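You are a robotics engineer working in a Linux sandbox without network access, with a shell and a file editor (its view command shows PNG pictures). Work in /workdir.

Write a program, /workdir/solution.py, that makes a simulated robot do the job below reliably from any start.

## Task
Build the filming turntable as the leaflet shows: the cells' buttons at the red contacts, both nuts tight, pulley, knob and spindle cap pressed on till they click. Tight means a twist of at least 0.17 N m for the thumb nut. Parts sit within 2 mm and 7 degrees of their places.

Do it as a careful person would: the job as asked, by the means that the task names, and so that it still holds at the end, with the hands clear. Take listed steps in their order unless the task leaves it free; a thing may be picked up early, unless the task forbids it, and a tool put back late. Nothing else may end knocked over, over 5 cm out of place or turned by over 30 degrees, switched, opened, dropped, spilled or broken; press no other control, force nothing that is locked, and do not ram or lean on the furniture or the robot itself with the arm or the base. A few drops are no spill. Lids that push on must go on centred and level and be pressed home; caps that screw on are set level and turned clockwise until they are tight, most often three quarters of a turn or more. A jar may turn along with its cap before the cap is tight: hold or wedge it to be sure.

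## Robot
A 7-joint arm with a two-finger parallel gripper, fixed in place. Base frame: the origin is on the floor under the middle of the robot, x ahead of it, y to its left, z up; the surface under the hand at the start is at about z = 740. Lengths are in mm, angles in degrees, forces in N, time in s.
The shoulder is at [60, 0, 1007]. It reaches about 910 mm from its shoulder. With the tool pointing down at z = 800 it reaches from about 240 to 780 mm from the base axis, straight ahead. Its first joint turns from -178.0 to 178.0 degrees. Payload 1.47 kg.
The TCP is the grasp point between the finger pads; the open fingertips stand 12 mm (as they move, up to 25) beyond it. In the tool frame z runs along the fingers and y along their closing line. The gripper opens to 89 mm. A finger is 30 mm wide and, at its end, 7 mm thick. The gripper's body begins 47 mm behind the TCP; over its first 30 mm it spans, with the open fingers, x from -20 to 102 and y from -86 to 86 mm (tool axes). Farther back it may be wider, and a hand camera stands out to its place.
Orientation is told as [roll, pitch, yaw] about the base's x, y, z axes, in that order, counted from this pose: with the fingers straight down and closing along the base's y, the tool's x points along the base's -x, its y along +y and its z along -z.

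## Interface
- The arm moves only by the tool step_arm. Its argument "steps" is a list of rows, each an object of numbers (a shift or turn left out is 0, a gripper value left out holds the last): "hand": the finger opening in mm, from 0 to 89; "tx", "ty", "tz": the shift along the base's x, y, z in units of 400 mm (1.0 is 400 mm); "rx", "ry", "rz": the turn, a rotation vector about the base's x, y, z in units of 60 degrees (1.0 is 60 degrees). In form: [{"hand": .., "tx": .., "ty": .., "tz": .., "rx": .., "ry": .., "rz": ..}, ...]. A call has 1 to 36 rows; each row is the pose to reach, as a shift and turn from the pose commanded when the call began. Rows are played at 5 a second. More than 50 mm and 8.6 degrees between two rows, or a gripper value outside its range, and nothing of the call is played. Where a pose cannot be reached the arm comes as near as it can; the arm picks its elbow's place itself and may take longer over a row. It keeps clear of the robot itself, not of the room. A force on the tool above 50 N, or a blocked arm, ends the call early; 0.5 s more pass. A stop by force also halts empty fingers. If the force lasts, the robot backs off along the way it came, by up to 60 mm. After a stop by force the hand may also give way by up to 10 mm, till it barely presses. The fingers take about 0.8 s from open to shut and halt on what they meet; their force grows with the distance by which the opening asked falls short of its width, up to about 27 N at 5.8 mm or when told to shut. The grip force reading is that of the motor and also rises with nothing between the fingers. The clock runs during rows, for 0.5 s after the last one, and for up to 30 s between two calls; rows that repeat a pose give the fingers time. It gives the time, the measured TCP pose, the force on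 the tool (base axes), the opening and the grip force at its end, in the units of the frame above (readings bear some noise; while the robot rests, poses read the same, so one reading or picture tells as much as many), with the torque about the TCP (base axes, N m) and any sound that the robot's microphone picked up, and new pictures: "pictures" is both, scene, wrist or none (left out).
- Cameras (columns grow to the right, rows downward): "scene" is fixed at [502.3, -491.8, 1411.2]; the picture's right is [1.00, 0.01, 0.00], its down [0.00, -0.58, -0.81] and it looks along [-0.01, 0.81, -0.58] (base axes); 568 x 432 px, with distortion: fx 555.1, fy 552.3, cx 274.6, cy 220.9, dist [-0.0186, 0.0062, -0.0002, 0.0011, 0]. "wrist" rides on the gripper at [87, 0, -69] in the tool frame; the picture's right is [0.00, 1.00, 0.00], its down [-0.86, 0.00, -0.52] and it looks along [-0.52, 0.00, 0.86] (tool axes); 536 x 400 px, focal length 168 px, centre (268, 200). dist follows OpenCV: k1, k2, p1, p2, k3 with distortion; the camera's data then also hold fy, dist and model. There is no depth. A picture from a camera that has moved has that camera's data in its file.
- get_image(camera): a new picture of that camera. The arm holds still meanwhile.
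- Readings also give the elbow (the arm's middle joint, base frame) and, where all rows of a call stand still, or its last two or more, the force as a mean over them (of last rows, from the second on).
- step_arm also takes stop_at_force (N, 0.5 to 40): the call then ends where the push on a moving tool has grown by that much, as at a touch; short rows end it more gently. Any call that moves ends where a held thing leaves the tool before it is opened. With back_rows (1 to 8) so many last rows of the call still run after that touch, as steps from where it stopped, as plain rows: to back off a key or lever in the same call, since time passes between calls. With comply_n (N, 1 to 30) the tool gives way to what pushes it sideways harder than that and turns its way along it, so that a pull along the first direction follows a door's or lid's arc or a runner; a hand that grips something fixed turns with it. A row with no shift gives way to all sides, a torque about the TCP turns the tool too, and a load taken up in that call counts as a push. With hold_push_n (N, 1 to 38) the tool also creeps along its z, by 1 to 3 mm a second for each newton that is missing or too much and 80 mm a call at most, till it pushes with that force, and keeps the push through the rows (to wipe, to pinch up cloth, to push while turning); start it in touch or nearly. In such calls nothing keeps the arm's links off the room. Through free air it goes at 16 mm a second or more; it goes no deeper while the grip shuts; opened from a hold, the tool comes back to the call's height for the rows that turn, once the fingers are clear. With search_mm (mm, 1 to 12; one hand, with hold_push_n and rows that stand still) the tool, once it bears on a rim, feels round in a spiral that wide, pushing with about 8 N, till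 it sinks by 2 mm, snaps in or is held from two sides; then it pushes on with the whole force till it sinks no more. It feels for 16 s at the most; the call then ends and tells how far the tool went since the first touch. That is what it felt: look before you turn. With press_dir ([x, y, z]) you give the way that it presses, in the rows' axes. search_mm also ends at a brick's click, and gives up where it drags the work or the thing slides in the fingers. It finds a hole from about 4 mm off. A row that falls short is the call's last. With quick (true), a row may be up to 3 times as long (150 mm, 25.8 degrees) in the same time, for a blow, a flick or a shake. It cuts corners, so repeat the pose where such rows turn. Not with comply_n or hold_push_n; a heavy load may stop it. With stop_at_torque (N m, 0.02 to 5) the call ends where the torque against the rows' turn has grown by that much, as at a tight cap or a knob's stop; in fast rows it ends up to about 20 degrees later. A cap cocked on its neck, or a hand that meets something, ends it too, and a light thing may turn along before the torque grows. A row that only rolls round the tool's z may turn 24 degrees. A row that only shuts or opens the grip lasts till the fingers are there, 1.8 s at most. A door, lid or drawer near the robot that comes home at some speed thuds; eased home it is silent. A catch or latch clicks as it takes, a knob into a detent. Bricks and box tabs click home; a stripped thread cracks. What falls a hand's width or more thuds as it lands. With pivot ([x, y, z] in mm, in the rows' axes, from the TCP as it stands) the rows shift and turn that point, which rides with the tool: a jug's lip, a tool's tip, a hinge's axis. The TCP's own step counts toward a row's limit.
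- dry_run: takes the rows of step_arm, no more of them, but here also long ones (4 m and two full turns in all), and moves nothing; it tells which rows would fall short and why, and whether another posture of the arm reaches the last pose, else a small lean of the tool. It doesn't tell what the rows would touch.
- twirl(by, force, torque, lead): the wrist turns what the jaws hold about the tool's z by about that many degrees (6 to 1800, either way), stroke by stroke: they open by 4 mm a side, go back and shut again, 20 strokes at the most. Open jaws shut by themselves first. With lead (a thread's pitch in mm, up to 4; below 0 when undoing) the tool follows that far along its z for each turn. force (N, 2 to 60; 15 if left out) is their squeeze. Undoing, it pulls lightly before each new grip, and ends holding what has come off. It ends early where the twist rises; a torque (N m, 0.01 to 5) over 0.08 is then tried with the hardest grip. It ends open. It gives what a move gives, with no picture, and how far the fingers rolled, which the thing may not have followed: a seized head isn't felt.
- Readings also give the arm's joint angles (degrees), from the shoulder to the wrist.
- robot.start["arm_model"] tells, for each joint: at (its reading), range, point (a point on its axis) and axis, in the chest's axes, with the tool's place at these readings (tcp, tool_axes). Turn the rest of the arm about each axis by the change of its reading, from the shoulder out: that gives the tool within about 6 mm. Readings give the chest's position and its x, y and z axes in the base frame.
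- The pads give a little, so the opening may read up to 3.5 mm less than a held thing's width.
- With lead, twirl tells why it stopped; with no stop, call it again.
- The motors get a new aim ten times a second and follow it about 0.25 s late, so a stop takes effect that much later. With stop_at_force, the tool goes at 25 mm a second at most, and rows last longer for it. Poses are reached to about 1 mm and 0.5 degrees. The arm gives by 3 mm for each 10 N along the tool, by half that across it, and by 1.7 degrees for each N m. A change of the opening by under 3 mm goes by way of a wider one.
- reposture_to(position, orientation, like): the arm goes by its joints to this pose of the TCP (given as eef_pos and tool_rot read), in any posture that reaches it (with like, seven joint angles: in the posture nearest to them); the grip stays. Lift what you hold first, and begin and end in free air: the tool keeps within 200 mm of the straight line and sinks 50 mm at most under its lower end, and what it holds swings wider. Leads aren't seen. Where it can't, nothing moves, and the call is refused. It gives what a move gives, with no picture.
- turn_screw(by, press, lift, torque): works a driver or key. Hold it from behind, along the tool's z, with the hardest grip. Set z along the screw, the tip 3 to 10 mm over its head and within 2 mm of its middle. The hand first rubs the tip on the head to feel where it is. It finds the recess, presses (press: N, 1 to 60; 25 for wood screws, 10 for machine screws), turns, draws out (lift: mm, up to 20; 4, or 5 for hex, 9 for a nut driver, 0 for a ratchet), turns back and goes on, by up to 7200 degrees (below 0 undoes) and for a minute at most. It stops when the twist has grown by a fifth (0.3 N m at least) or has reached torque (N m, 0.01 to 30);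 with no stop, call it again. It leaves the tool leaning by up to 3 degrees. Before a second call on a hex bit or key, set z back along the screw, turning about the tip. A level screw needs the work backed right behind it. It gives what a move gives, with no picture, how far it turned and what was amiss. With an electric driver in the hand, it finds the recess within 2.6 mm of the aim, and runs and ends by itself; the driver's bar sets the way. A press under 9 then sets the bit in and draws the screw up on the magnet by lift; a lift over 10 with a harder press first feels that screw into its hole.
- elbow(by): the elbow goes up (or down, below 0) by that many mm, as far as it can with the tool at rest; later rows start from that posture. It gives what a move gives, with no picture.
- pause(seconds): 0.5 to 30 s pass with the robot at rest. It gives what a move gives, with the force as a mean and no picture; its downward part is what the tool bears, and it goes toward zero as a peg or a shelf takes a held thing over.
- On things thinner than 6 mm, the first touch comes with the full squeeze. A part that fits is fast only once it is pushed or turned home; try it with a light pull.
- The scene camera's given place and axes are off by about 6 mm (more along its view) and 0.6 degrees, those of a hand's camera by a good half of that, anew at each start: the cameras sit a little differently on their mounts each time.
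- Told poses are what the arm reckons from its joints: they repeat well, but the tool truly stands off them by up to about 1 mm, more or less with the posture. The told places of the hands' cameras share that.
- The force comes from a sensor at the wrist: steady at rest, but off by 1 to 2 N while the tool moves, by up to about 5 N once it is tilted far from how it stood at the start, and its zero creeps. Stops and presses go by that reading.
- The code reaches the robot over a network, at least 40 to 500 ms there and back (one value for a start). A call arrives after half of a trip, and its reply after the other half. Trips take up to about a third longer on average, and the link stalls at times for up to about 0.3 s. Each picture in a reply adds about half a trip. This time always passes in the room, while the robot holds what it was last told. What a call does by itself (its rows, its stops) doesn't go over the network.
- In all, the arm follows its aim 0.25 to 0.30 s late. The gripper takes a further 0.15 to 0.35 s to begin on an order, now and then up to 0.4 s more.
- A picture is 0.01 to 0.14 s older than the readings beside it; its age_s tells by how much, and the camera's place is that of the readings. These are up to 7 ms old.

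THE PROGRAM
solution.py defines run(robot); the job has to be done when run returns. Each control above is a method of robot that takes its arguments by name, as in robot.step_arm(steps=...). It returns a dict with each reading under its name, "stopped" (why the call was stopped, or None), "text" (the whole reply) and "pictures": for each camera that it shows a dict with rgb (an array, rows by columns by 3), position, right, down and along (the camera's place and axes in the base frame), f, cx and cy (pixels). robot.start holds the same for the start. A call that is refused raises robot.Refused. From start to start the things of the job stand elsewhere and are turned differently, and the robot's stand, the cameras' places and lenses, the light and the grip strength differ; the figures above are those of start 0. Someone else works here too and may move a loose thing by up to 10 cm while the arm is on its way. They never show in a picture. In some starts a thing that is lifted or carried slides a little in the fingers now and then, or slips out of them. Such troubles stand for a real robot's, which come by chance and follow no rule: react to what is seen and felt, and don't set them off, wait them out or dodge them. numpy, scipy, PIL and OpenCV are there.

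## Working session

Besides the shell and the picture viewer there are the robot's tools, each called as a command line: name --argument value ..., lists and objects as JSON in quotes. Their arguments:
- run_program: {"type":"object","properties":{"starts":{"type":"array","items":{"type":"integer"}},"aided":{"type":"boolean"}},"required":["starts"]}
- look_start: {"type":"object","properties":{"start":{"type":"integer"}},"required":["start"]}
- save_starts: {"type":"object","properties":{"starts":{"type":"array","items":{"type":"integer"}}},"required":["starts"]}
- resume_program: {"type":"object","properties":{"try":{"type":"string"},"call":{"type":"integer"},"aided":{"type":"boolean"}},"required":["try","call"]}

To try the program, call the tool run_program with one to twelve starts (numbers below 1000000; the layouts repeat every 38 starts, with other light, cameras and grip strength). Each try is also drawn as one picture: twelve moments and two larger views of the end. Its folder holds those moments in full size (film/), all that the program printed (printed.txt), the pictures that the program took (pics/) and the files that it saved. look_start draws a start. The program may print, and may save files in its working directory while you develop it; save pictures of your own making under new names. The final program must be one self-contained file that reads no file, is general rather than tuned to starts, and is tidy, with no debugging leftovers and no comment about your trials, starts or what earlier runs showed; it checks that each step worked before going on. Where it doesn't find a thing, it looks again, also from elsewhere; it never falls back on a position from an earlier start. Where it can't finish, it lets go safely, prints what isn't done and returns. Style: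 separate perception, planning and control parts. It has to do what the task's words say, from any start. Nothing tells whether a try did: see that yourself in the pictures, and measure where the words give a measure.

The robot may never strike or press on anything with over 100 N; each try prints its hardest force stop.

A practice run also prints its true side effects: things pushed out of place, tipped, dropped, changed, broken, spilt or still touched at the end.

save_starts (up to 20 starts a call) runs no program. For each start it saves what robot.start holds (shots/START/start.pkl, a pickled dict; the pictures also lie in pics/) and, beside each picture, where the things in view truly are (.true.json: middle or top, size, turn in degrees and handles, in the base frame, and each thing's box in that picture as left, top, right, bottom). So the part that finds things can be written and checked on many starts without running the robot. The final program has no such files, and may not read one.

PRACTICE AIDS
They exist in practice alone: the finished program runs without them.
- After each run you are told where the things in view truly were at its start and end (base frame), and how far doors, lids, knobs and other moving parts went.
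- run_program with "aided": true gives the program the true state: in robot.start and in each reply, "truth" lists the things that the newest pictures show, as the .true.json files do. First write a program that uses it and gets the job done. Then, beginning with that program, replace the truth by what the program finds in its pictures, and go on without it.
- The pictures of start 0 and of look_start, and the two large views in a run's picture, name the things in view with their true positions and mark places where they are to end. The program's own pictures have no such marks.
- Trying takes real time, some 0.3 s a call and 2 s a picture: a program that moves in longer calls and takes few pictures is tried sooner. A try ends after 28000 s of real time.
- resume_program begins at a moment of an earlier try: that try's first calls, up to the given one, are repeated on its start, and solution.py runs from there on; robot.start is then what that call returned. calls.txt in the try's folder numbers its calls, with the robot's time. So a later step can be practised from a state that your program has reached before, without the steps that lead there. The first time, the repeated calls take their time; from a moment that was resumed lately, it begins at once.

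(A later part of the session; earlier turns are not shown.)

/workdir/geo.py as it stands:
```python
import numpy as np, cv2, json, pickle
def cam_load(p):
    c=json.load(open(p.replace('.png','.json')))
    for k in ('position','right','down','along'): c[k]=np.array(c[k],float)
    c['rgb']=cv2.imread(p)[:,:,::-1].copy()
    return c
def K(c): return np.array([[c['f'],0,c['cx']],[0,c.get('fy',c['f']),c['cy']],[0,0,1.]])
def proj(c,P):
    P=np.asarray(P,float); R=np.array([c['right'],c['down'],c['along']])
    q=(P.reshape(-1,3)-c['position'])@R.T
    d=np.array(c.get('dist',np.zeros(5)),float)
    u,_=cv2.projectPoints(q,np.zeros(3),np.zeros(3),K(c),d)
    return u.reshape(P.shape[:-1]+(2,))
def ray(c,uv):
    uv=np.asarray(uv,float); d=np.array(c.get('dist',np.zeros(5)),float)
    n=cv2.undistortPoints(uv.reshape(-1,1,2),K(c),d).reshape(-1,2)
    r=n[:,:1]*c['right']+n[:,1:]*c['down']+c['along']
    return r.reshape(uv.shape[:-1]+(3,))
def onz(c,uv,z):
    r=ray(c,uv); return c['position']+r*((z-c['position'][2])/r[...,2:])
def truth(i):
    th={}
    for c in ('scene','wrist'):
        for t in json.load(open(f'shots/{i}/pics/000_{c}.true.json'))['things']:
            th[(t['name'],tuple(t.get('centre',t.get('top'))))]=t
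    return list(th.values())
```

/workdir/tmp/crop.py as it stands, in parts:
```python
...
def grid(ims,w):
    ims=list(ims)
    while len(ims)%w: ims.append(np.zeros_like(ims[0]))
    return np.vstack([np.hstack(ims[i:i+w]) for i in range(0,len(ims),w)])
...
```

```bash
cd /workdir; grep -E '^(go|rest|elbow:)' runs/006_start24/printed.txt | sed 's/stop None//; s/the force on the tool changed by as much as was asked; the commanded pose now lies on the row.s line, as far along as the tool got//' | cut -c1-175| sed -n '1,52p'; grep -E '^go' runs/006_start24/printed.txt | awk '{for(i=1;i<=NF;i++) if($i=="w") print $(i+1),$(i+2)}' | uniq | tr '\n' ';'; ls runs/006_start24/pics | grep png | tr '\n' ' '
```

```text
elbow: [51.9, -32.0, 1303.0]
go [320. 400. 800.] err [ 0.9 -0.4  1. ] [-0.1  0.   0. ] F [-0.5, 0.2, 0.0] w 88.7 0.2  t 5.6 [  60.   16.   -3.  126.    1.   37. -124.]
go [320.  400.  757.3] err [ 0.3  0.4 -0.3] [-0.1  0.   0. ] F [0.1, -0.1, -0.2] w 88.7 0.0  t 8.4 [  59.   22.   -2.  127.    1.   31. -124.]
go [320.  400.  748.3] err [0.1 0.5 4.3] [-0.1  0.   0. ] F [-0.1, -0.1, 0.4] w 88.7 0.2 stop stopped in row 8:  t 10.6 [  59.   23.   -2.  127.    1.   30. -124.]
elbow: [146.1, 138.0, 1256.0]
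rest [320.1, 400.6, 752.6] [-0.5, 0.0, 0.5]
go [320.1 400.5 752.6] err [0.  0.1 0. ] [0. 0. 0.] F [-0.5, 0.2, 0.6] w 88.7 0.1  t 13.1 [  59.   23.   -2.  127.    1.   30. -124.]
go [320.1 400.5 762.6] err [-0.4 -0.4 -1.2] [-0.1  0.   0. ] F [0.0, 0.0, 0.4] w 88.7 0.0  t 14.1 [  59.   22.   -2.  127.    1.   32. -124.]
go [320.  400.  763.5] err [-0.2  0.2 -1.2] [0. 0. 0.] F [-0.5, 0.3, -0.2] w 69.9 0.1  t 15.8 [  59.   22.   -2.  127.    1.   32. -124.]
go [320.  400.  754.5] err [-0.2  0.   4.2] [0. 0. 0.] F [-0.4, -0.5, 1.0] w 69.9 0.0 stop stopped in row 8:  t 18.2 [  58.   22.   -1.  127.    1.   31. -124.]
elbow: [144.1, 134.0, 1259.0]
rest [319.8, 400.0, 758.7] [-0.5, -0.4, 0.6]
go [319.8 400.  758.7] err [0. 0. 0.] [0. 0. 0.] F [-0.4, -0.4, 0.7] w 69.9 0.1  t 20.6 [  58.   22.   -1.  127.    1.   31. -124.]
go [319.8 400.  768.7] err [ 0.  -0.3 -0.1] [0. 0. 0.] F [0.0, 0.1, 0.0] w 69.9 0.0  t 21.7 [  58.   20.   -1.  127.    1.   33. -124.]
go [320.  400.  767.5] err [-0.2 -0.4  0.1] [0. 0. 0.] F [-0.2, -0.1, 0.2] w 49.9 0.1  t 23.4 [  58.   21.   -1.  127.    1.   32. -124.]
go [320.  400.  758.5] err [ 0.1 -0.4  4.4] [0. 0. 0.] F [0.0, -0.1, 0.9] w 49.9 0.1 stop stopped in row 8:  t 25.8 [  58.   21.   -1.  127.    1.   32. -124.]
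elbow: [143.2, 132.1, 1261.0]
rest [320.2, 399.7, 762.9] [0.1, 0.0, 0.7]
go [320.1 399.6 762.9] err [0.1 0.1 0. ] [0. 0. 0.] F [0.0, 0.1, 0.5] w 49.9 0.1  t 28.2 [  58.   21.   -1.  127.    1.   32. -124.]
go [320.1 399.6 772.9] err [-0.2 -0.1 -0.6] [-0.1  0.   0. ] F [-0.5, 0.1, -0.3] w 49.9 0.1  t 29.2 [  58.   20.   -1.  127.    1.   33. -124.]
go [320.  400.  769.3] err [-0.1  0.4  0.1] [0. 0. 0.] F [-0.1, 0.1, -0.4] w 29.9 0.0  t 31.0 [  58.   20.   -1.  127.    1.   33. -123.]
go [320.  400.  760.3] err [0.4 0.6 4.6] [0. 0. 0.] F [-0.2, -0.1, 0.4] w 29.9 0.2 stop stopped in row 7:  t 33.3 [  58.   21.   -1.  127.    0.   32. -123.]
elbow: [143.2, 131.1, 1261.0]
rest [320.4, 400.6, 764.9] [-0.2, 0.1, 0.5]
go [320.4 400.6 764.9] err [0. 0. 0.] [0. 0. 0.] F [-0.4, 0.0, 0.5] w 29.9 0.2  t 35.8 [  58.   21.   -1.  127.    0.   32. -123.]
go [320.4 400.6 774.9] err [-0.3 -0.4 -0.1] [0. 0. 0.] F [-0.3, 0.2, 0.0] w 29.9 0.1  t 36.7 [  58.   20.   -1.  127.    0.   34. -123.]
go [320.  400.  769.5] err [-0.4 -0.4  0.2] [0. 0. 0.] F [-0.3, 0.4, 0.3] w 14.8 0.2  t 38.5 [  58.   20.   -1.  127.    0.   33. -123.]
go [320.  400.  760.5] err [-0.1  0.   4.8] [0. 0. 0.] F [-0.1, 0.2, 0.6] w 14.8 0.0 stop stopped in row 6:  t 40.5 [  58.   21.   -1.  127.    0.   32. -123.]
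elbow: [142.9, 129.9, 1261.9]
rest [319.9, 400.0, 765.3] [0.0, 0.1, 0.6]
go [319.9 400.  765.3] err [0. 0. 0.] [0. 0. 0.] F [-0.1, 0.1, 0.7] w 14.8 0.5  t 42.9 [  58.   21.   -1.  127.    0.   32. -123.]
go [319.9 400.  775.3] err [-0.7 -0.9  0.1] [0. 0. 0.] F [-0.2, 0.1, 0.3] w 14.8 0.0  t 43.9 [  58.   20.   -0.  127.    0.   34. -123.]
go [320. 400. 769.] err [-0.3 -0.6 -0.2] [0. 0. 0.] F [-0.4, 0.1, 0.0] w 4.1 0.1  t 45.6 [  57.   20.   -0.  127.    0.   33. -123.]
go [320. 400. 760.] err [-0.1 -0.3  5. ] [0. 0. 0.] F [-0.3, -0.3, 0.6] w 4.1 0.0 stop stopped in row 7:  t 47.7 [  57.   21.   -0.  127.    0.   32. -123.]
elbow: [144.1, 129.9, 1262.0]
rest [319.9, 399.7, 765.0] [-0.1, -0.4, 0.3]
go [319.9 399.7 765. ] err [0. 0. 0.] [0. 0. 0.] F [-0.2, -0.4, 0.3] w 4.1 0.0  t 50.2 [  57.   21.   -0.  127.    0.   32. -123.]
go [319.9 399.7 775. ] err [-0.1 -0.3 -0.7] [0. 0. 0.] F [-0.2, 0.2, 0.0] w 4.1 0.0  t 51.1 [  57.   20.   -0.  127.    0.   33. -123.]
go [320.1 399.7 775. ] err [-0.2 -0.1 -0.6] [0. 0. 0.] F [-0.3, 0.2, 0.0] w 4.1 0.0  t 52.1 [  57.   20.   -0.  127.    0.   33. -123.]
go [320.3 399.7 775. ] err [-0.4 -0.1 -0.6] [0. 0. 0.] F [-0.2, 0.3, -0.1] w 4.1 0.0  t 53.1 [  57.   20.   -0.  127.    0.   33. -123.]
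go [320.6 399.7 775. ] err [ 0.2  0.6 -0.4] [0. 0. 0.] F [-0.1, 0.3, 0.0] w 4.1 0.1  t 54.1 [  57.   20.   -0.  127.    0.   34. -123.]
go [321.1 399.7 775. ] err [-0.2 -0.7 -0.7] [0. 0. 0.] F [0.1, -0.4, -0.1] w 4.1 0.1  t 55.1 [  57.   20.   -0.  127.    0.   33. -123.]
go [320.8 399.7 775. ] err [ 0.1 -0.5 -0.6] [0. 0. 0.] F [-0.1, -0.2, -0.2] w 4.1 0.1  t 56.1 [  57.   20.   -0.  127.    0.   33. -123.]
go [320.5 399.7 775. ] err [ 0.4 -0.5 -0.6] [0. 0. 0.] F [-0.2, -0.2, -0.1] w 4.1 0.0  t 57.0 [  57.   20.   -0.  127.    0.   33. -123.]
go [321.5 399.7 775. ] err [-0.6 -0.5 -0.6] [0. 0. 0.] F [-0.2, 0.1, 0.0] w 4.1 0.0  t 58.1 [  57.   20.   -0.  127.    0.   33. -123.]
go [320.7 195.6 850. ] err [-0.6 -0.6 -0.1] [0.28 0.02 0.1 ] F [-0.1, -0.2, -0.2] w 38.0 0.1  t 60.2 [  45.  -17.   -9.  156.   -4.   41. -101.]
go [320.7 195.6 765.4] err [ 0.  -0.6 -0.5] [0.21 0.09 0.2 ] F [-0.1, 0.1, 0.0] w 38.0 0.0  t 62.6 [  46.   -0.   -9.  159.    0.   22. -104.]
go [320.7 195.6 765.4] err [ 0.4 -0.6  0.2] [0.14 0.01 0.2 ] F [0.4, 0.2, 2.0] w 22.0 28.4  t 64.8 [  46.   -1.   -9.  159.    0.   22. -104.]
go [320.7 195.6 900. ] err [ 0.  -0.4  0.3] [0.21 0.09 0.2 ] F [0.3, 0.0, 0.1] w 22.0 27.6  t 67.6 [  47.  -24.  -10.  151.   -5.   52. -100.]
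go [ 450.    0. 1000.] err [-0.3 -0.4 -0.6] [ 0.1 -0.1 -0.2] F [0.0, 0.3, -0.5] w 22.0 27.0  t 69.9 [ 26. -18. -23. 129.  -8.  68. -83.]
go [ 520. -250. 1020.] err [-0.6 -1.2  0. ] [-0.1 -0.1  0.2] F [0.0, 0.1, -0.1] w 22.0 27.9  t 73.1 [  5.  11. -37.  98.   7.  74. -34.]
go [ 629.7 -321.8  995.2] err [0.1 0.1 0.2] [ 0.07 -0.24  0.28] F [0.1, 0.9, 0.7] w 22.0 28.1  t 77.1 [  12.   34.  -28.  113. -117.   74.  157.]
88.7 0.2;88.7 0.0;88.7 0.2;88.7 0.1;88.7 0.0;69.9 0.1;69.9 0.0;69.9 0.1;69.9 0.0;49.9 0.1;29.9 0.0;29.9 0.2;29.9 0.1;14.8 0.2;14.8 0.0;14.8 0.5;14.8 0.0;4.1 0.1;4.1 0.0;4.1 0.1;4.1 0.0;38.0 0.1;38.0 0.0;22.0 28.4;22.0 27.6;22.0 27.0;22.0 27.9;22.0 28.1;22.0 27.9;22.0 27.8;22.0 27.5;22.0 27.9;22.0 27.8;22.0 28.3;22.0 27.8;38.0 0.0;38.0 0.1;28.1 0.0;28.1 0.1;11.6 27.7;11.6 27.9;11.6 28.1;11.6 28.2;11.6 28.3;11.6 28.2;11.6 27.7;11.6 28.5;11.6 28.1;11.6 27.7;11.6 28.2;28.1 0.0;33.9 0.1;33.9 0.0;17.7 27.7;17.7 27.8;17.7 28.1;17.7 27.6;17.7 27.2;17.7 27.9;17.7 28.1;17.7 27.7;17.7 27.4;17.7 27.6;17.7 27.7;33.6 0.1;33.6 0.0;41.5 0.0;41.5 0.1;24.9 27.6;24.9 28.3;24.9 28.2;24.9 27.8;24.9 27.7;24.9 28.3;24.9 28.0;24.9 27.4;41.5 0.0;41.5 0.1;70.5 0.0;70.5 0.1;53.6 27.4;53.6 28.0;53.6 27.1;53.6 27.6;53.6 27.2;53.6 27.6;53.6 27.7;53.6 27.5;53.6 28.0;53.6 27.7;53.6 27.5;53.6 28.2;70.5 0.0;70.5 0.1;000_scene.png 000_wrist.png 053_wrist.png 054_wrist.png 055_wrist.png 061_scene.png 061_wrist.png 062_scene.png 074_wrist.png 075_wrist.png 076_wrist.png 082_scene.png 082_wrist.png 083_scene.png 094_wrist.png 096_wrist.png 097_wrist.png 102_scene.png 102_wrist.png 103_scene.png 114_wrist.png 115_wrist.png 116_wrist.png 121_scene.png 121_wrist.png 122_scene.png 132_wrist.png 133_wrist.png 134_wrist.png 139_scene.png 139_wrist.png 140_scene.png 
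```

```bash
cd /workdir; python3 -c "
from tmp.crop import *
D='runs/006_start24/pics/%03d_%s.png'
g=lambda i:(255*(i/255.)**.6).astype(np.uint8)
ims=[]
for n in (61,82,102,121,139): ims.append(g(cv2.imread(D%(n,'scene'))[66:366,134:434]))
for n in (62,83,103,122,140): ims.append(g(cv2.imread(D%(n,'scene'))[66:366,134:434]))
for n in (55,76,97,116,134): ims.append(cv2.resize(cv2.imread(D%(n,'wrist'))[180:280,218:318],(300,300),interpolation=cv2.INTER_CUBIC))
for n in (54,75,96,115,133): ims.append(cv2.resize(cv2.imread(D%(n,'wrist'))[180:280,218:318],(300,300),interpolation=cv2.INTER_CUBIC))
cv2.imwrite('tmp/a.png',grid(ims,5))
"
```

```text
(no output)
```

View /workdir/tmp/a.png

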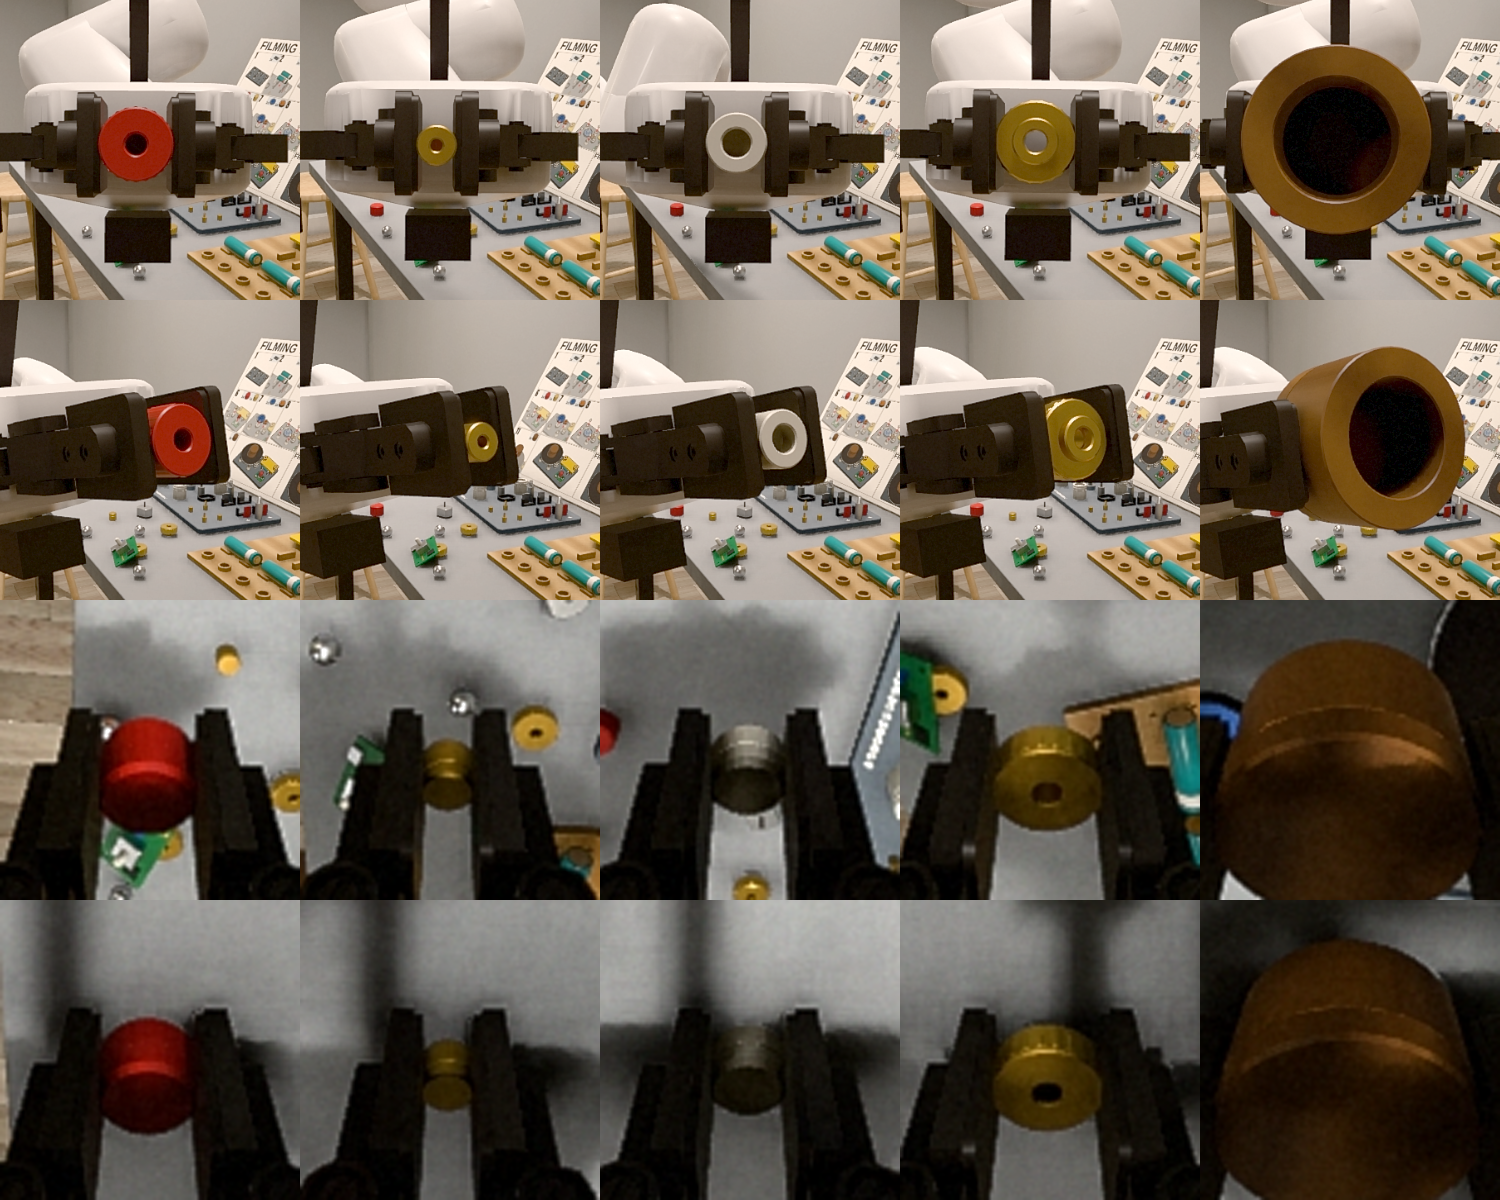

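```bash
cd /workdir
python3 -c "
from geo import *
im=np.full((620,1500,3),255,np.uint8)
col={'steel ball':(0,0,0),'control board':(0,160,0),'turntable platter':(150,0,150),'cell cover':(0,200,255),'teal cell':(200,200,0),'turntable base':(255,0,0)}
for i in range(38):
    T=truth(i); b=[t for t in T if t['name']=='turntable base'][0]; cv=[t for t in T if t['name']=='cell cover'][0]
    a0=np.degrees(np.arctan2(b['centre'][1],b['centre'][0]-60))
    a=np.radians(a0-90); R=np.array([[np.cos(a),np.sin(a)],[-np.sin(a),np.cos(a)]])
    print(i,round(a0),round(cv['yaw']-a0+90),end=' | ')
    for t in T:
        q=R@(np.array(t['centre'])-b['centre'])[:2]
        cv2.circle(im,(int(750+q[0]),int(220-q[1])),4,col.get(t['name'],(0,0,255)),-1)
for x in range(-700,701,100): cv2.line(im,(750+x,0),(750+x,620),(200,200,200)); cv2.putText(im,str(x),(750+x,12),0,.4,(0,0,0))
for y in range(-300,201,100): cv2.line(im,(0,220-y),(1500,220-y),(200,200,200)); cv2.putText(im,str(y),(0,220-y),0,.4,(0,0,0))
cv2.imwrite('tmp/a.png',im)
"
```

```text
0 37 8 | 1 30 -29 | 2 50 -5 | 3 55 -10 | 4 37 8 | 5 54 -8 | 6 55 -10 | 7 55 -15 | 8 53 -4 | 9 45 1 | 10 -22 22 | 11 53 -5 | 12 44 3 | 13 40 5 | 14 42 3 | 15 60 -3 | 16 53 -8 | 17 45 2 | 18 51 -6 | 19 53 -5 | 20 48 -5 | 21 54 -11 | 22 54 -5 | 23 54 -15 | 24 37 9 | 25 46 -1 | 26 40 5 | 27 46 1 | 28 47 1 | 29 45 0 | 30 38 6 | 31 39 10 | 32 48 8 | 33 44 2 | 34 51 -6 | 35 46 -1 | 36 45 -2 | 37 45 2 | 
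```

View /workdir/tmp/a.png

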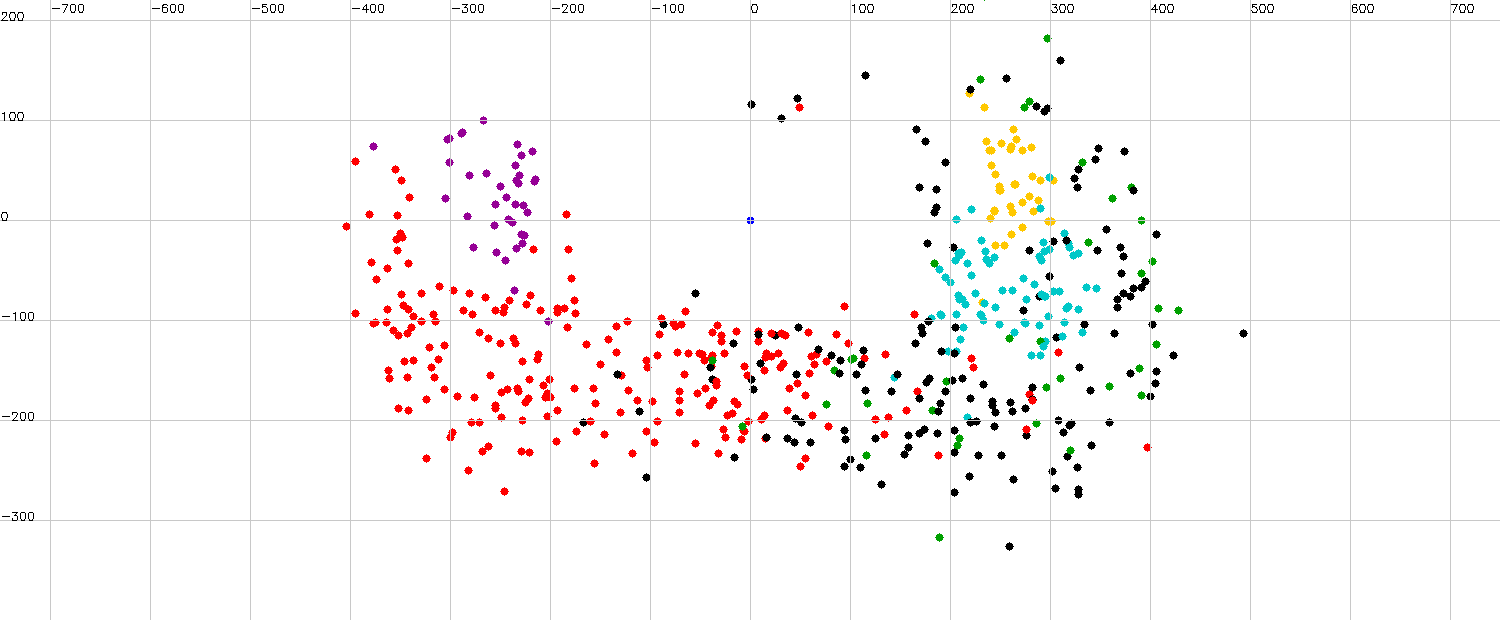

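```bash
mkdir -p /workdir/src; cd /workdir; cat > src/a_head.py <<'E'
"""Builds the filming turntable from its kit, in the leaflet's order.

The file has five parts: the drawings of the kit and of the hand, perception (edge models matched to the hand
camera's pictures), planning (grips, reach, clearance, paths), control (moves, touches, presses) and the job.
Lengths are in mm, angles in degrees, forces in N; poses are 4 x 4 matrices.
"""
import itertools
from dataclasses import dataclass, field

import cv2
import numpy as np
from scipy import ndimage
from scipy.optimize import least_squares
from scipy.spatial.transform import Rotation


class Trouble(Exception):
    """A step did not work out; the message says what was seen or felt."""


# ======================================================================================================================
# Geometry
# ======================================================================================================================

X, Y, Z = np.eye(3)


def frame(rotation=None, position=(0, 0, 0)):
    pose = np.eye(4)
    pose[:3, 3] = position
    if rotation is not None:
        pose[:3, :3] = rotation
    return pose


def shift(x=0.0, y=0.0, z=0.0):
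    return frame(None, (x, y, z))


def turn(vector):
    """The pose that turns about the origin by a rotation vector in degrees."""
    return frame(Rotation.from_rotvec(np.asarray(vector, float), degrees=True).as_matrix())


def upright(x, y, z, yaw=0.0):
    return shift(x, y, z) @ turn(Z * yaw)


def moved(pose, by):
    return frame(pose[:3, :3], pose[:3, 3] + by)


def apply(pose, points):
    return np.asarray(points, float) @ pose[:3, :3].T + pose[:3, 3]


def inverse(pose):
    return frame(pose[:3, :3].T, -pose[:3, :3].T @ pose[:3, 3])


def turn_between(start, end):
    return Rotation.from_matrix(end[:3, :3] @ start[:3, :3].T).as_rotvec(degrees=True)


def norm(vector):
    return np.linalg.norm(vector, axis=-1)


def unit(vector):
    return vector / np.maximum(norm(vector), 1e-9)[..., None]


def wrap(angle):
    return (angle + 180.0) % 360.0 - 180.0


def heading(vector):
    return np.degrees(np.arctan2(vector[..., 1], vector[..., 0]))


def direction(angle):
    angle = np.radians(angle)
    return np.stack([np.cos(angle), np.sin(angle), np.zeros_like(angle)], -1)


def yaw_of(pose):
    return heading(pose[:3, 0])


def tilt_of(pose):
    """How far the pose's z axis is from plumb, up or down."""
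    return np.degrees(np.arccos(np.clip(np.abs(pose[..., 2, 2]), 0, 1)))


def apart(a, b):
    """The level distance between two poses."""
    return norm(a[:2, 3] - b[:2, 3])
E
cat > src/d_reach.py <<'E'


# ======================================================================================================================
# Planning: reach
# ======================================================================================================================

SHOULDER = np.array([60.0, 0.0, 1007.0])
ARM_SPAN = 638.0                     # shoulder to wrist, a little short of the stretched arm
WRIST_BACK, WRIST_ASIDE = 247.0, 76.0
TWIST_LIMIT = 155.0                  # of the last joint, counted from the camera facing away from the shoulder
FINGERS_DOWN = turn(Y * 180)


def azimuth(position):
    return heading(position - SHOULDER)


def stance(pose):
    """A tool pose as numbers that can be blended: distance, azimuth, height, outward and sideways lean, twist."""
    position, along = pose[:3, 3], pose[:3, 2]
    bearing = azimuth(position)
    axis = unit(np.cross(-Z, along)) * np.degrees(np.arccos(np.clip(-along[2], -1, 1)))
    twist = wrap(yaw_of(turn(-axis) @ pose) - bearing)
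    return np.array([norm((position - SHOULDER)[:2]), bearing, position[2],
                     -axis @ direction(bearing + 90), axis @ direction(bearing), twist])


def pose_of(distance, bearing, height, outward=0.0, sideways=0.0, twist=0.0):
    lean = turn(sideways * direction(bearing) - outward * direction(bearing + 90))
    position = SHOULDER * [1, 1, 0] + distance * direction(bearing) + Z * height
    return moved(lean @ turn(Z * (bearing + twist + 180)) @ FINGERS_DOWN, position)


def reachable(poses):
    """Which of these tool poses the arm reaches, short of its full stretch and of its last joint's ends."""
    along = poses[..., :3, 2]
    flange = poses[..., :3, 3] - WRIST_BACK * along - SHOULDER
    aside = unit(flange - (flange * along).sum(-1, keepdims=True) * along)
    twist = np.degrees(np.arccos(np.clip((aside * poses[..., :3, 0]).sum(-1), -1, 1)))
    return (norm(flange - WRIST_ASIDE * aside) < ARM_SPAN) & (twist < TWIST_LIMIT)


def blend(start, end, step=30.0, angle=7.5):
    """Poses from one to another that swing round the shoulder and keep the last joint off its ends."""
    first, last = stance(start), stance(end)
    change = last - first
    change[1] = wrap(change[1])
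    length = norm(np.array([change[0], np.radians(change[1]) * max(first[0], last[0]), change[2]]))
    turning = norm(change[3:5]) + abs(change[1] + change[5]) + np.radians(abs(change[1])) * norm(last[3:5])
    count = int(max(1, np.ceil(length / step), np.ceil(turning / angle)))
    return [pose_of(*(first + change * k / count)) for k in range(1, count)] + [end]


def line(start, end, step=30.0, angle=7.5):
    """Poses along the straight line from one to another."""
    way, swing = end[:3, 3] - start[:3, 3], turn_between(start, end)
    count = int(max(1, np.ceil(norm(way) / step), np.ceil(norm(swing) / angle)))
    return [frame((turn(swing * k / count) @ start)[:3, :3], start[:3, 3] + way * k / count)
            for k in range(1, count + 1)]
E
cat > src/f_arm.py <<'E'


# ======================================================================================================================
# Control
# ======================================================================================================================

class Arm:
    """Plays poses on the robot and keeps its latest readings."""

    def __init__(self, robot):
        self.robot = robot
        self.read(robot.start)
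        self.aim = self.pose

    def read(self, reply):
        self.reply = reply
        rotation = Rotation.from_euler('xyz', reply['tool_rot'], degrees=True).as_matrix()
        self.pose = frame(rotation @ FINGERS_DOWN[:3, :3], reply['eef_pos'])
        self.width = reply['gripper_width']
        self.force = np.array(reply['ft_force'])
        self.torque = np.array(reply['torque'])
        self.stopped = reply['stopped']
        return reply

    def rows(self, poses, hand=None):
        rows = []
        for pose in poses:
            values = np.concatenate([(pose[:3, 3] - self.aim[:3, 3]) / 400, turn_between(self.aim, pose) / 60])
            rows.append(dict(zip(('tx', 'ty', 'tz', 'rx', 'ry', 'rz'), values.tolist())))
            if hand is not None:
                rows[-1]['hand'] = float(hand)
        return rows

    def play(self, poses, hand=None, **options):
        """One call of step_arm. Where the tool ends away from the last pose, the aim is taken from the reading."""
        self.read(self.robot.step_arm(steps=self.rows(poses, hand), **options))
        self.aim = poses[-1]
        self.miss = norm(self.pose[:3, 3] - self.aim[:3, 3])
        if self.stopped or self.miss > 1.6 or norm(turn_between(self.pose, self.aim)) > 0.8:
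            self.aim = self.pose

    def follow(self, poses, hand=None, **options):
        """Plays any number of poses through free air."""
        while poses:
            count = 1
            while count < min(len(poses), 34) and norm(turn_between(self.aim, poses[count])) < 160:
                count += 1
            now, poses = poses[:count], poses[count:]
            if poses or self.aim is not now[-1]:
                self.play(now + ([] if poses else now[-1:]), hand, **({} if poses else options))
            if self.stopped:
                raise Trouble('the arm was stopped: ' + self.stopped)
            if self.miss > 12:
                raise Trouble('the arm fell short of a pose')

    def raise_elbow(self):
        if abs(self.reply['joint angles'][4]) > 20:
            self.read(self.robot.elbow(by=150))
E
cat > tmp/collect_tail.py <<'E'

import pickle
def run(robot):
    arm=Arm(robot); data=[]
    base=[t for t in robot.start['truth'] if t['name']=='turntable base'][0]
    b=np.array(base['centre'],float); b[2]=740; az=azimuth(b); r=norm((b-SHOULDER)[:2])
    def shot(tag,pose,hand=89):
        assert reachable(pose),(tag,stance(pose))
        arm.follow(blend(arm.aim,pose,45),hand=hand,pictures='wrist')
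        o=arm.reply; p=dict(o['pictures']['wrist']); 
        data.append(dict(tag=tag,pic=p,pose=arm.pose,width=arm.width,truth=o['truth']))
        print(tag,stance(pose).round(),o['joint angles'],o['elbow'],round(arm.miss,2))
    arm.follow(blend(arm.aim,pose_of(430,30,1010,22,0,0),45))
    print(arm.reply['joint angles']); arm.read(robot.elbow(by=150)); print(arm.reply['joint angles'],arm.reply['text'].splitlines()[-1])
    shot('high',pose_of(430,30,1010,22,0,0))
    def cam(al,ac,h=230):
        c=b+direction(az-90)*al+direction(az)*ac+Z*h
        return pose_of(norm((c-SHOULDER)[:2])-50,azimuth(c),c[2]-97,25,0,0)
    for al in (-330,-165,0,165,330): shot('survey',cam(al,-170))
    for al in (330,110,-110,-320): shot('survey',cam(al,-10))
    arm.follow(blend(arm.aim,pose_of(r-75,az,860)))
    for tw in (0,70,140,-70,-140): shot('calib',pose_of(r-75,az,835,0,0,tw))
    for d in data: d['pic']['rgb']=cv2.imencode('.png',d['pic']['rgb'])[1]
    pickle.dump(data,open('data.pkl','wb'))
E
cat src/a_head.py src/d_reach.py src/f_arm.py tmp/collect_tail.py > solution.py
```

```text
(no output)
```

run_program --starts '[0,1,8]' --aided true

```text
start 0: the program ran to its end; ended at 52 s after 19 calls; force stops 0; side effects: none; picture: runs/007_start0/film.png
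truly, at the start (base frame, mm): turntable base middle [541.0, 367.0, 773.0], turned -56.0 degrees; small motor middle [559.0, 100.0, 752.0], turned -29.0 degrees; idler wheel middle [401.0, 309.0, 747.0], turned -34.0 degrees; thrust bearing middle [233.0, 445.0, 744.0], turned -123.0 degrees; drive wheel middle [354.0, 466.0, 748.0], turned -34.0 degrees; steel ball middle [726.0, 363.0, 748.0], turned 30.0 degrees; steel ball middle [634.0, 52.0, 748.0], turned -95.0 degrees; steel ball middle [799.0, 129.0, 748.0], turned 152.0 degrees; steel ball middle [656.0, 90.0, 748.0], turned 13.0 degrees; cell cover middle [773.0, 249.0, 759.0], turned -45.0 degrees; control board middle [866.0, 241.0, 755.0], turned -25.0 degrees; turntable platter middle [371.0, 711.0, 747.0], turned -131.0 degrees; walnut riser middle [295.0, 540.0, 757.0], turned 164.0 degrees; drive pulley middle [487.0, 252.0, 746.0], turned -96.0 degrees; teal cell middle [667.0, 203.0, 757.0], turned -45.0 degrees; teal cell middle [726.0, 143.0, 757.0], turned -45.0 degrees
truly, at the end (base frame, mm): turntable base middle [541.0, 367.0, 773.0], turned -56.0 degrees; small motor middle [559.0, 100.0, 752.0], turned -29.0 degrees; idler wheel middle [401.0, 309.0, 747.0], turned -34.0 degrees; thrust bearing middle [233.0, 445.0, 744.0], turned -123.0 degrees; drive wheel middle [354.0, 466.0, 748.0], turned -34.0 degrees; steel ball middle [726.0, 363.0, 748.0], turned 30.0 degrees; steel ball middle [634.0, 52.0, 748.0], turned -95.0 degrees; steel ball middle [799.0, 129.0, 748.0], turned 152.0 degrees; steel ball middle [656.0, 90.0, 748.0], turned 13.0 degrees; cell cover middle [773.0, 249.0, 759.0], turned -45.0 degrees; control board middle [866.0, 241.0, 755.0], turned -25.0 degrees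; turntable platter middle [371.0, 711.0, 747.0], turned -131.0 degrees; walnut riser middle [295.0, 540.0, 757.0], turned 164.0 degrees; drive pulley middle [487.0, 252.0, 746.0], turned -96.0 degrees; teal cell middle [667.0, 203.0, 757.0], turned -45.0 degrees; teal cell middle [726.0, 143.0, 757.0], turned -45.0 degrees
[10.7, -25.6, 17.8, 141.0, 12.5, 42.0, -9.3]
[10.7, -25.6, 17.8, 141.0, 12.5, 42.0, -9.3] chest axes: [[1.0, 0.0, 0.0], [0.0, 1.0, 0.0], [0.0, 0.0, 1.0]]
high [ 430.   30. 1010.   22.   -0.    0.] [10.7, -25.6, 17.8, 141.0, 12.5, 42.0, -9.3] [-23.0, 1.1, 1292.9] 0.71
survey [496.  75. 873.  25.   0.   0.] [30.0, 2.3, 43.8, 142.9, -5.7, 10.4, 4.2] [84.9, 56.0, 1298.1] 0.28
survey [415.  58. 873.  25.  -0.   0.] [32.8, -14.3, 30.5, 157.9, 28.2, 10.4, -21.0] [22.1, 6.9, 1302.0] 0.68
survey [385.  37. 873.  25.  -0.   0.] [20.6, -20.2, 22.3, 163.5, 26.3, 11.4, -18.7] [1.1, -1.0, 1299.1] 0.7
survey [415.  17. 873.  25.   0.   0.] [0.8, -13.4, 18.8, 158.4, 17.0, 9.8, -12.5] [39.9, 17.1, 1303.9] 0.87
survey [496.   0. 873.  25.   0.   0.] [-15.5, 1.8, 15.4, 142.6, -1.4, 10.8, 1.0] [121.1, -3.1, 1297.9] 0.33
survey [630.   8. 873.  25.   0.   0.] [-5.1, 23.8, 13.6, 112.4, -13.7, 20.0, 9.9] [224.9, -2.0, 1255.0] 0.2
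survey [555.  27. 873.  25.  -0.   0.] [4.1, 12.0, 21.7, 130.2, -14.9, 13.8, 11.3] [166.9, 27.1, 1283.1] 0.65
survey [555.  48. 873.  25.   0.   0.] [15.0, 13.3, 31.4, 129.6, -22.1, 14.8, 16.7] [160.0, 54.9, 1282.1] 0.37
survey [626.  66. 873.  25.  -0.   0.] [34.9, 26.2, 31.7, 112.3, -31.4, 22.6, 22.2] [183.2, 120.0, 1250.0] 0.64
calib [530.  37. 835.  -0.   0.  -0.] [12.6, 23.0, 26.8, 112.8, -14.0, 47.3, 9.5] [209.0, 56.9, 1258.0] 0.97
calib [530.  37. 835.   0.   0.  70.] [0.4, 26.6, 40.3, 112.2, -22.4, 49.2, -54.7] [227.1, 35.0, 1251.0] 0.34
calib [530.  37. 835.   0.   0. 140.] [-9.8, 31.7, 52.5, 111.8, -31.9, 51.9, -118.4] [246.1, 10.2, 1238.8] 0.44
calib [530.  37. 835.   0.   0. -70.] [23.7, 21.4, 14.6, 112.9, -6.9, 46.6, 74.7] [195.8, 74.1, 1260.7] 0.69
calib [ 530.   37.  835.    0.    0. -140.] [32.4, 20.8, 5.2, 112.9, -2.4, 46.4, 141.6] [186.9, 86.0, 1262.1] 0.29

start 1: the program ran to its end; ended at 49 s after 19 calls; force stops 0; side effects: none; picture: runs/007_start1/film.png
truly, at the start (base frame, mm): turntable base middle [573.0, 293.0, 773.0], turned -94.0 degrees; small motor middle [386.0, 193.0, 752.0], turned -112.0 degrees; idler wheel middle [427.0, 280.0, 747.0], turned 59.0 degrees; thrust bearing middle [457.0, 436.0, 744.0], turned -103.0 degrees; drive wheel middle [370.0, 500.0, 748.0], turned -88.0 degrees; steel ball middle [418.0, -94.0, 748.0], turned 87.0 degrees; steel ball middle [673.0, 5.0, 748.0], turned -111.0 degrees; steel ball middle [413.0, 74.0, 748.0], turned 128.0 degrees; steel ball middle [705.0, 19.0, 748.0], turned -176.0 degrees; cell cover middle [617.0, 50.0, 759.0], turned -89.0 degrees; control board middle [391.0, -29.0, 751.0], turned 115.0 degrees; turntable platter middle [527.0, 574.0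, 747.0], turned -105.0 degrees; walnut riser middle [385.0, 586.0, 757.0], turned -150.0 degrees; drive pulley middle [461.0, 211.0, 746.0], turned 162.0 degrees; teal cell middle [508.0, 90.0, 757.0], turned -89.0 degrees; teal cell middle [510.0, 6.0, 757.0], turned -89.0 degrees
truly, at the end (base frame, mm): turntable base middle [573.0, 293.0, 773.0], turned -94.0 degrees; small motor middle [386.0, 193.0, 752.0], turned -112.0 degrees; idler wheel middle [427.0, 280.0, 747.0], turned 59.0 degrees; thrust bearing middle [457.0, 436.0, 744.0], turned -103.0 degrees; drive wheel middle [370.0, 500.0, 748.0], turned -88.0 degrees; steel ball middle [418.0, -94.0, 748.0], turned 87.0 degrees; steel ball middle [673.0, 5.0, 748.0], turned -111.0 degrees; steel ball middle [413.0, 74.0, 748.0], turned 128.0 degrees; steel ball middle [705.0, 19.0, 748.0], turned -176.0 degrees; cell cover middle [617.0, 50.0, 759.0], turned -89.0 degrees; control board middle [391.0, -29.0, 751.0], turned 115.0 degrees; turntable platter middle [527.0, 574.0, 747.0], turned -105.0 degrees; walnut riser middle [385.0, 586.0, 757.0], turned -150.0 degrees; drive pulley middle [461.0, 211.0, 746.0], turned 162.0 degrees; teal cell middle [508.0, 90.0, 757.0], turned -89.0 degrees; teal cell middle [510.0, 6.0, 757.0], turned -89.0 degrees
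[16.5, -25.0, 12.4, 141.2, 8.7, 41.4, -6.5]
[16.5, -25.0, 12.4, 141.2, 8.7, 41.4, -6.6] chest axes: [[1.0, 0.0, 0.0], [0.0, 1.0, 0.0], [0.0, 0.0, 1.0]]
high [ 430.   30. 1010.   22.   -0.    0.] [16.5, -25.0, 12.4, 141.2, 8.7, 41.4, -6.6] [-17.1, -11.0, 1294.2] 0.65
survey [485.  68. 873.  25.   0.   0.] [33.6, -0.4, 34.3, 145.2, 0.8, 10.2, -0.4] [77.9, 47.9, 1299.9] 0.76
survey [402.  51. 873.  25.   0.   0.] [34.1, -16.5, 21.5, 160.8, 22.6, 10.2, -16.4] [19.0, -3.9, 1302.0] 0.76
survey [371.  30. 873.  25.  -0.   0.] [19.7, -23.2, 14.3, 166.6, 19.8, 11.7, -14.0] [-8.9, -11.1, 1295.9] 1.0
survey [402.   8. 873.  25.   0.  -0.] [-1.0, -15.9, 11.6, 161.0, 11.6, 10.0, -8.4] [29.7, 11.0, 1302.9] 0.9
survey [485.  -8. 873.  25.  -0.   0.] [-16.4, -0.2, 8.0, 145.2, -0.4, 10.1, 0.4] [110.9, -7.0, 1300.1] 1.02
survey [618.   0. 873.  25.   0.   0.] [-8.7, 21.4, 8.8, 115.8, -8.5, 18.3, 6.0] [215.2, -15.2, 1261.0] 0.97
survey [541.  19. 873.  25.  -0.   0.] [1.2, 9.4, 17.0, 133.5, -10.0, 12.5, 7.7] [156.9, 17.1, 1288.0] 0.72
survey [541.  40. 873.  25.  -0.   0.] [14.1, 9.9, 25.2, 133.2, -14.4, 13.0, 10.8] [149.0, 45.0, 1287.2] 0.55
survey [613.  59. 873.  25.  -0.  -0.] [32.5, 22.7, 26.3, 116.0, -25.0, 20.1, 17.9] [179.0, 104.1, 1259.0] 0.5
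calib [516.  30. 835.   0.   0.   0.] [11.0, 19.4, 19.9, 116.5, -9.2, 45.5, 6.4] [197.9, 44.9, 1266.9] 0.65
calib [516.  30. 835.   0.   0.  70.] [-1.0, 21.4, 32.6, 116.5, -15.9, 46.1, -58.8] [207.9, 25.9, 1263.9] 0.27
calib [516.  30. 835.   0.   0. 140.] [-11.6, 24.9, 44.4, 115.9, -23.5, 48.0, -123.8] [221.9, 4.0, 1256.9] 0.13
calib [516.  30. 835.   0.   0. -70.] [20.5, 18.6, 9.6, 116.6, -4.0, 45.1, 72.7] [190.1, 57.8, 1268.0] 0.36
calib [ 516.   30.  835.    0.    0. -140.] [30.6, 18.3, -0.9, 116.7, 0.2, 44.9, 139.9] [183.0, 71.9, 1268.9] 0.52

start 8: the program ran to its end; ended at 53 s after 19 calls; force stops 0; side effects: none; picture: runs/007_start8/film.png
truly, at the start (base frame, mm): turntable base middle [491.0, 563.0, 773.0], turned -44.0 degrees; small motor middle [384.0, 399.0, 752.0], turned 117.0 degrees; idler wheel middle [390.0, 340.0, 747.0], turned -146.0 degrees; thrust bearing middle [284.0, 539.0, 744.0], turned 97.0 degrees; drive wheel middle [225.0, 589.0, 748.0], turned -46.0 degrees; steel ball middle [761.0, 271.0, 748.0], turned -26.0 degrees; steel ball middle [479.0, 286.0, 748.0], turned -55.0 degrees; steel ball middle [588.0, 149.0, 748.0], turned -178.0 degrees; steel ball middle [547.0, 223.0, 748.0], turned -27.0 degrees; cell cover middle [677.0, 388.0, 759.0], turned -41.0 degrees; control board middle [790.0, 406.0, 751.0], turned -49.0 degrees; turntable platter middle [285.0, 714.0, 747.0], turned -41.0 degrees; walnut riser middle [138.0, 656.0, 757.0], turned 82.0 degrees; drive pulley middle [490.0, 420.0, 746.0], turned 149.0 degrees; teal cell middle [575.0, 333.0, 757.0], turned -41.0 degrees; teal cell middle [639.0, 279.0, 757.0], turned -41.0 degrees
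truly, at the end (base frame, mm): turntable base middle [491.0, 563.0, 773.0], turned -44.0 degrees; small motor middle [384.0, 399.0, 752.0], turned 117.0 degrees; idler wheel middle [390.0, 340.0, 747.0], turned -146.0 degrees; thrust bearing middle [284.0, 539.0, 744.0], turned 97.0 degrees; drive wheel middle [225.0, 589.0, 748.0], turned -46.0 degrees; steel ball middle [761.0, 271.0, 748.0], turned -26.0 degrees; steel ball middle [479.0, 286.0, 748.0], turned -55.0 degrees; steel ball middle [588.0, 149.0, 748.0], turned -178.0 degrees; steel ball middle [547.0, 223.0, 748.0], turned -27.0 degrees; cell cover middle [677.0, 388.0, 759.0], turned -41.0 degrees; control board middle [790.0, 406.0, 751.0], turned -49.0 degrees; turntable platter middle [285.0, 714.0, 747.0], turned -41.0 degrees; walnut riser middle [138.0, 656.0, 757.0], turned 82.0 degrees; drive pulley middle [490.0, 420.0, 746.0], turned 149.0 degrees; teal cell middle [575.0, 333.0, 757.0], turned -41.0 degrees; teal cell middle [639.0, 279.0, 757.0], turned -41.0 degrees
[37.9, -24.6, -7.3, 141.0, -4.8, 41.6, 3.6]
[37.9, -24.6, -7.3, 141.0, -4.9, 41.6, 3.6] chest axes: [[1.0, 0.0, 0.0], [0.0, 1.0, 0.0], [0.0, 0.0, 1.0]]
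high [ 430.   30. 1010.   22.   -0.    0.] [37.9, -24.6, -7.3, 141.0, -4.9, 41.6, 3.6] [5.0, -51.0, 1294.9] 0.64
survey [582.  84. 873.  25.  -0.  -0.] [71.0, 15.8, 12.6, 124.1, -10.2, 15.6, 7.6] [91.0, 126.0, 1275.1] 0.61
survey [514.  70. 873.  25.  -0.   0.] [59.5, 4.5, 9.8, 139.5, -3.0, 10.9, 2.5] [90.0, 69.2, 1295.2] 0.29
survey [489.  53. 873.  25.   0.   0.] [49.8, 0.5, 2.7, 144.5, 0.4, 9.9, -0.3] [93.0, 42.9, 1300.0] 0.56
survey [514.  36. 873.  25.  -0.   0.] [40.3, 4.5, -4.6, 139.3, 2.2, 11.1, -1.7] [120.2, 46.1, 1295.0] 0.36
survey [582.  21. 873.  25.  -0.   0.] [33.8, 15.8, -12.4, 124.0, 9.5, 15.9, -6.8] [173.0, 62.0, 1275.0] 1.12
survey [723.  27. 873.  25.   0.   0.] [34.0, 39.7, -8.3, 86.1, 8.9, 29.9, -5.0] [252.1, 121.0, 1198.9] 0.76
survey [658.  44. 873.  25.  -0.   0.] [47.1, 27.5, -3.6, 105.9, 3.7, 21.6, -2.5] [185.9, 130.9, 1242.8] 0.52
survey [658.  62. 873.  25.   0.  -0.] [59.7, 27.5, 1.9, 105.8, -2.1, 21.6, 1.5] [150.1, 158.0, 1242.9] 0.24
survey [719.  77. 873.  25.  -0.  -0.] [73.5, 38.6, 4.5, 87.4, -4.9, 29.4, 3.1] [119.9, 216.0, 1202.9] 0.7
calib [634.  53. 835.   0.   0.   0.] [53.4, 39.8, -1.1, 82.4, 0.8, 58.1, -0.3] [197.2, 182.1, 1199.0] 0.72
calib [634.  53. 835.   0.   0.  70.] [44.5, 40.2, 11.0, 82.5, -8.5, 58.2, -65.2] [216.0, 167.0, 1198.0] 0.21
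calib [634.  53. 835.   0.   0. 140.] [34.6, 42.4, 24.8, 81.9, -19.1, 60.0, -129.3] [239.1, 150.0, 1191.1] 0.3
calib [634.  53. 835.   0.   0. -70.] [63.6, 40.5, -15.0, 82.6, 11.6, 58.3, 63.3] [174.0, 199.0, 1197.2] 0.39
calib [ 634.   53.  835.    0.    0. -140.] [72.1, 42.5, -26.8, 82.7, 20.9, 59.5, 128.2] [154.1, 214.0, 1191.0] 1.06
```

```bash
cd /workdir; ls runs/007_start0; python3 -c "
from tmp.crop import *
d=pickle.load(open('runs/007_start0/data.pkl','rb'))
ims=[cv2.imdecode(x['pic']['rgb'],1)[:,:,::-1] for x in d]
cv2.imwrite('tmp/a.png',cv2.resize(grid([ims[i] for i in (0,1,3,5,6,7,10,11,12)],3),None,fx=.9,fy=.9,interpolation=cv2.INTER_AREA))
"; sed -i 's/^        print(tag.*$//; s/^    print(arm.reply.*$//' tmp/collect_tail.py; cat src/a_head.py src/d_reach.py src/f_arm.py tmp/collect_tail.py > solution.py
```

```text
calls.txt
data.pkl
film
film.png
pics
printed.txt
solution.py
```

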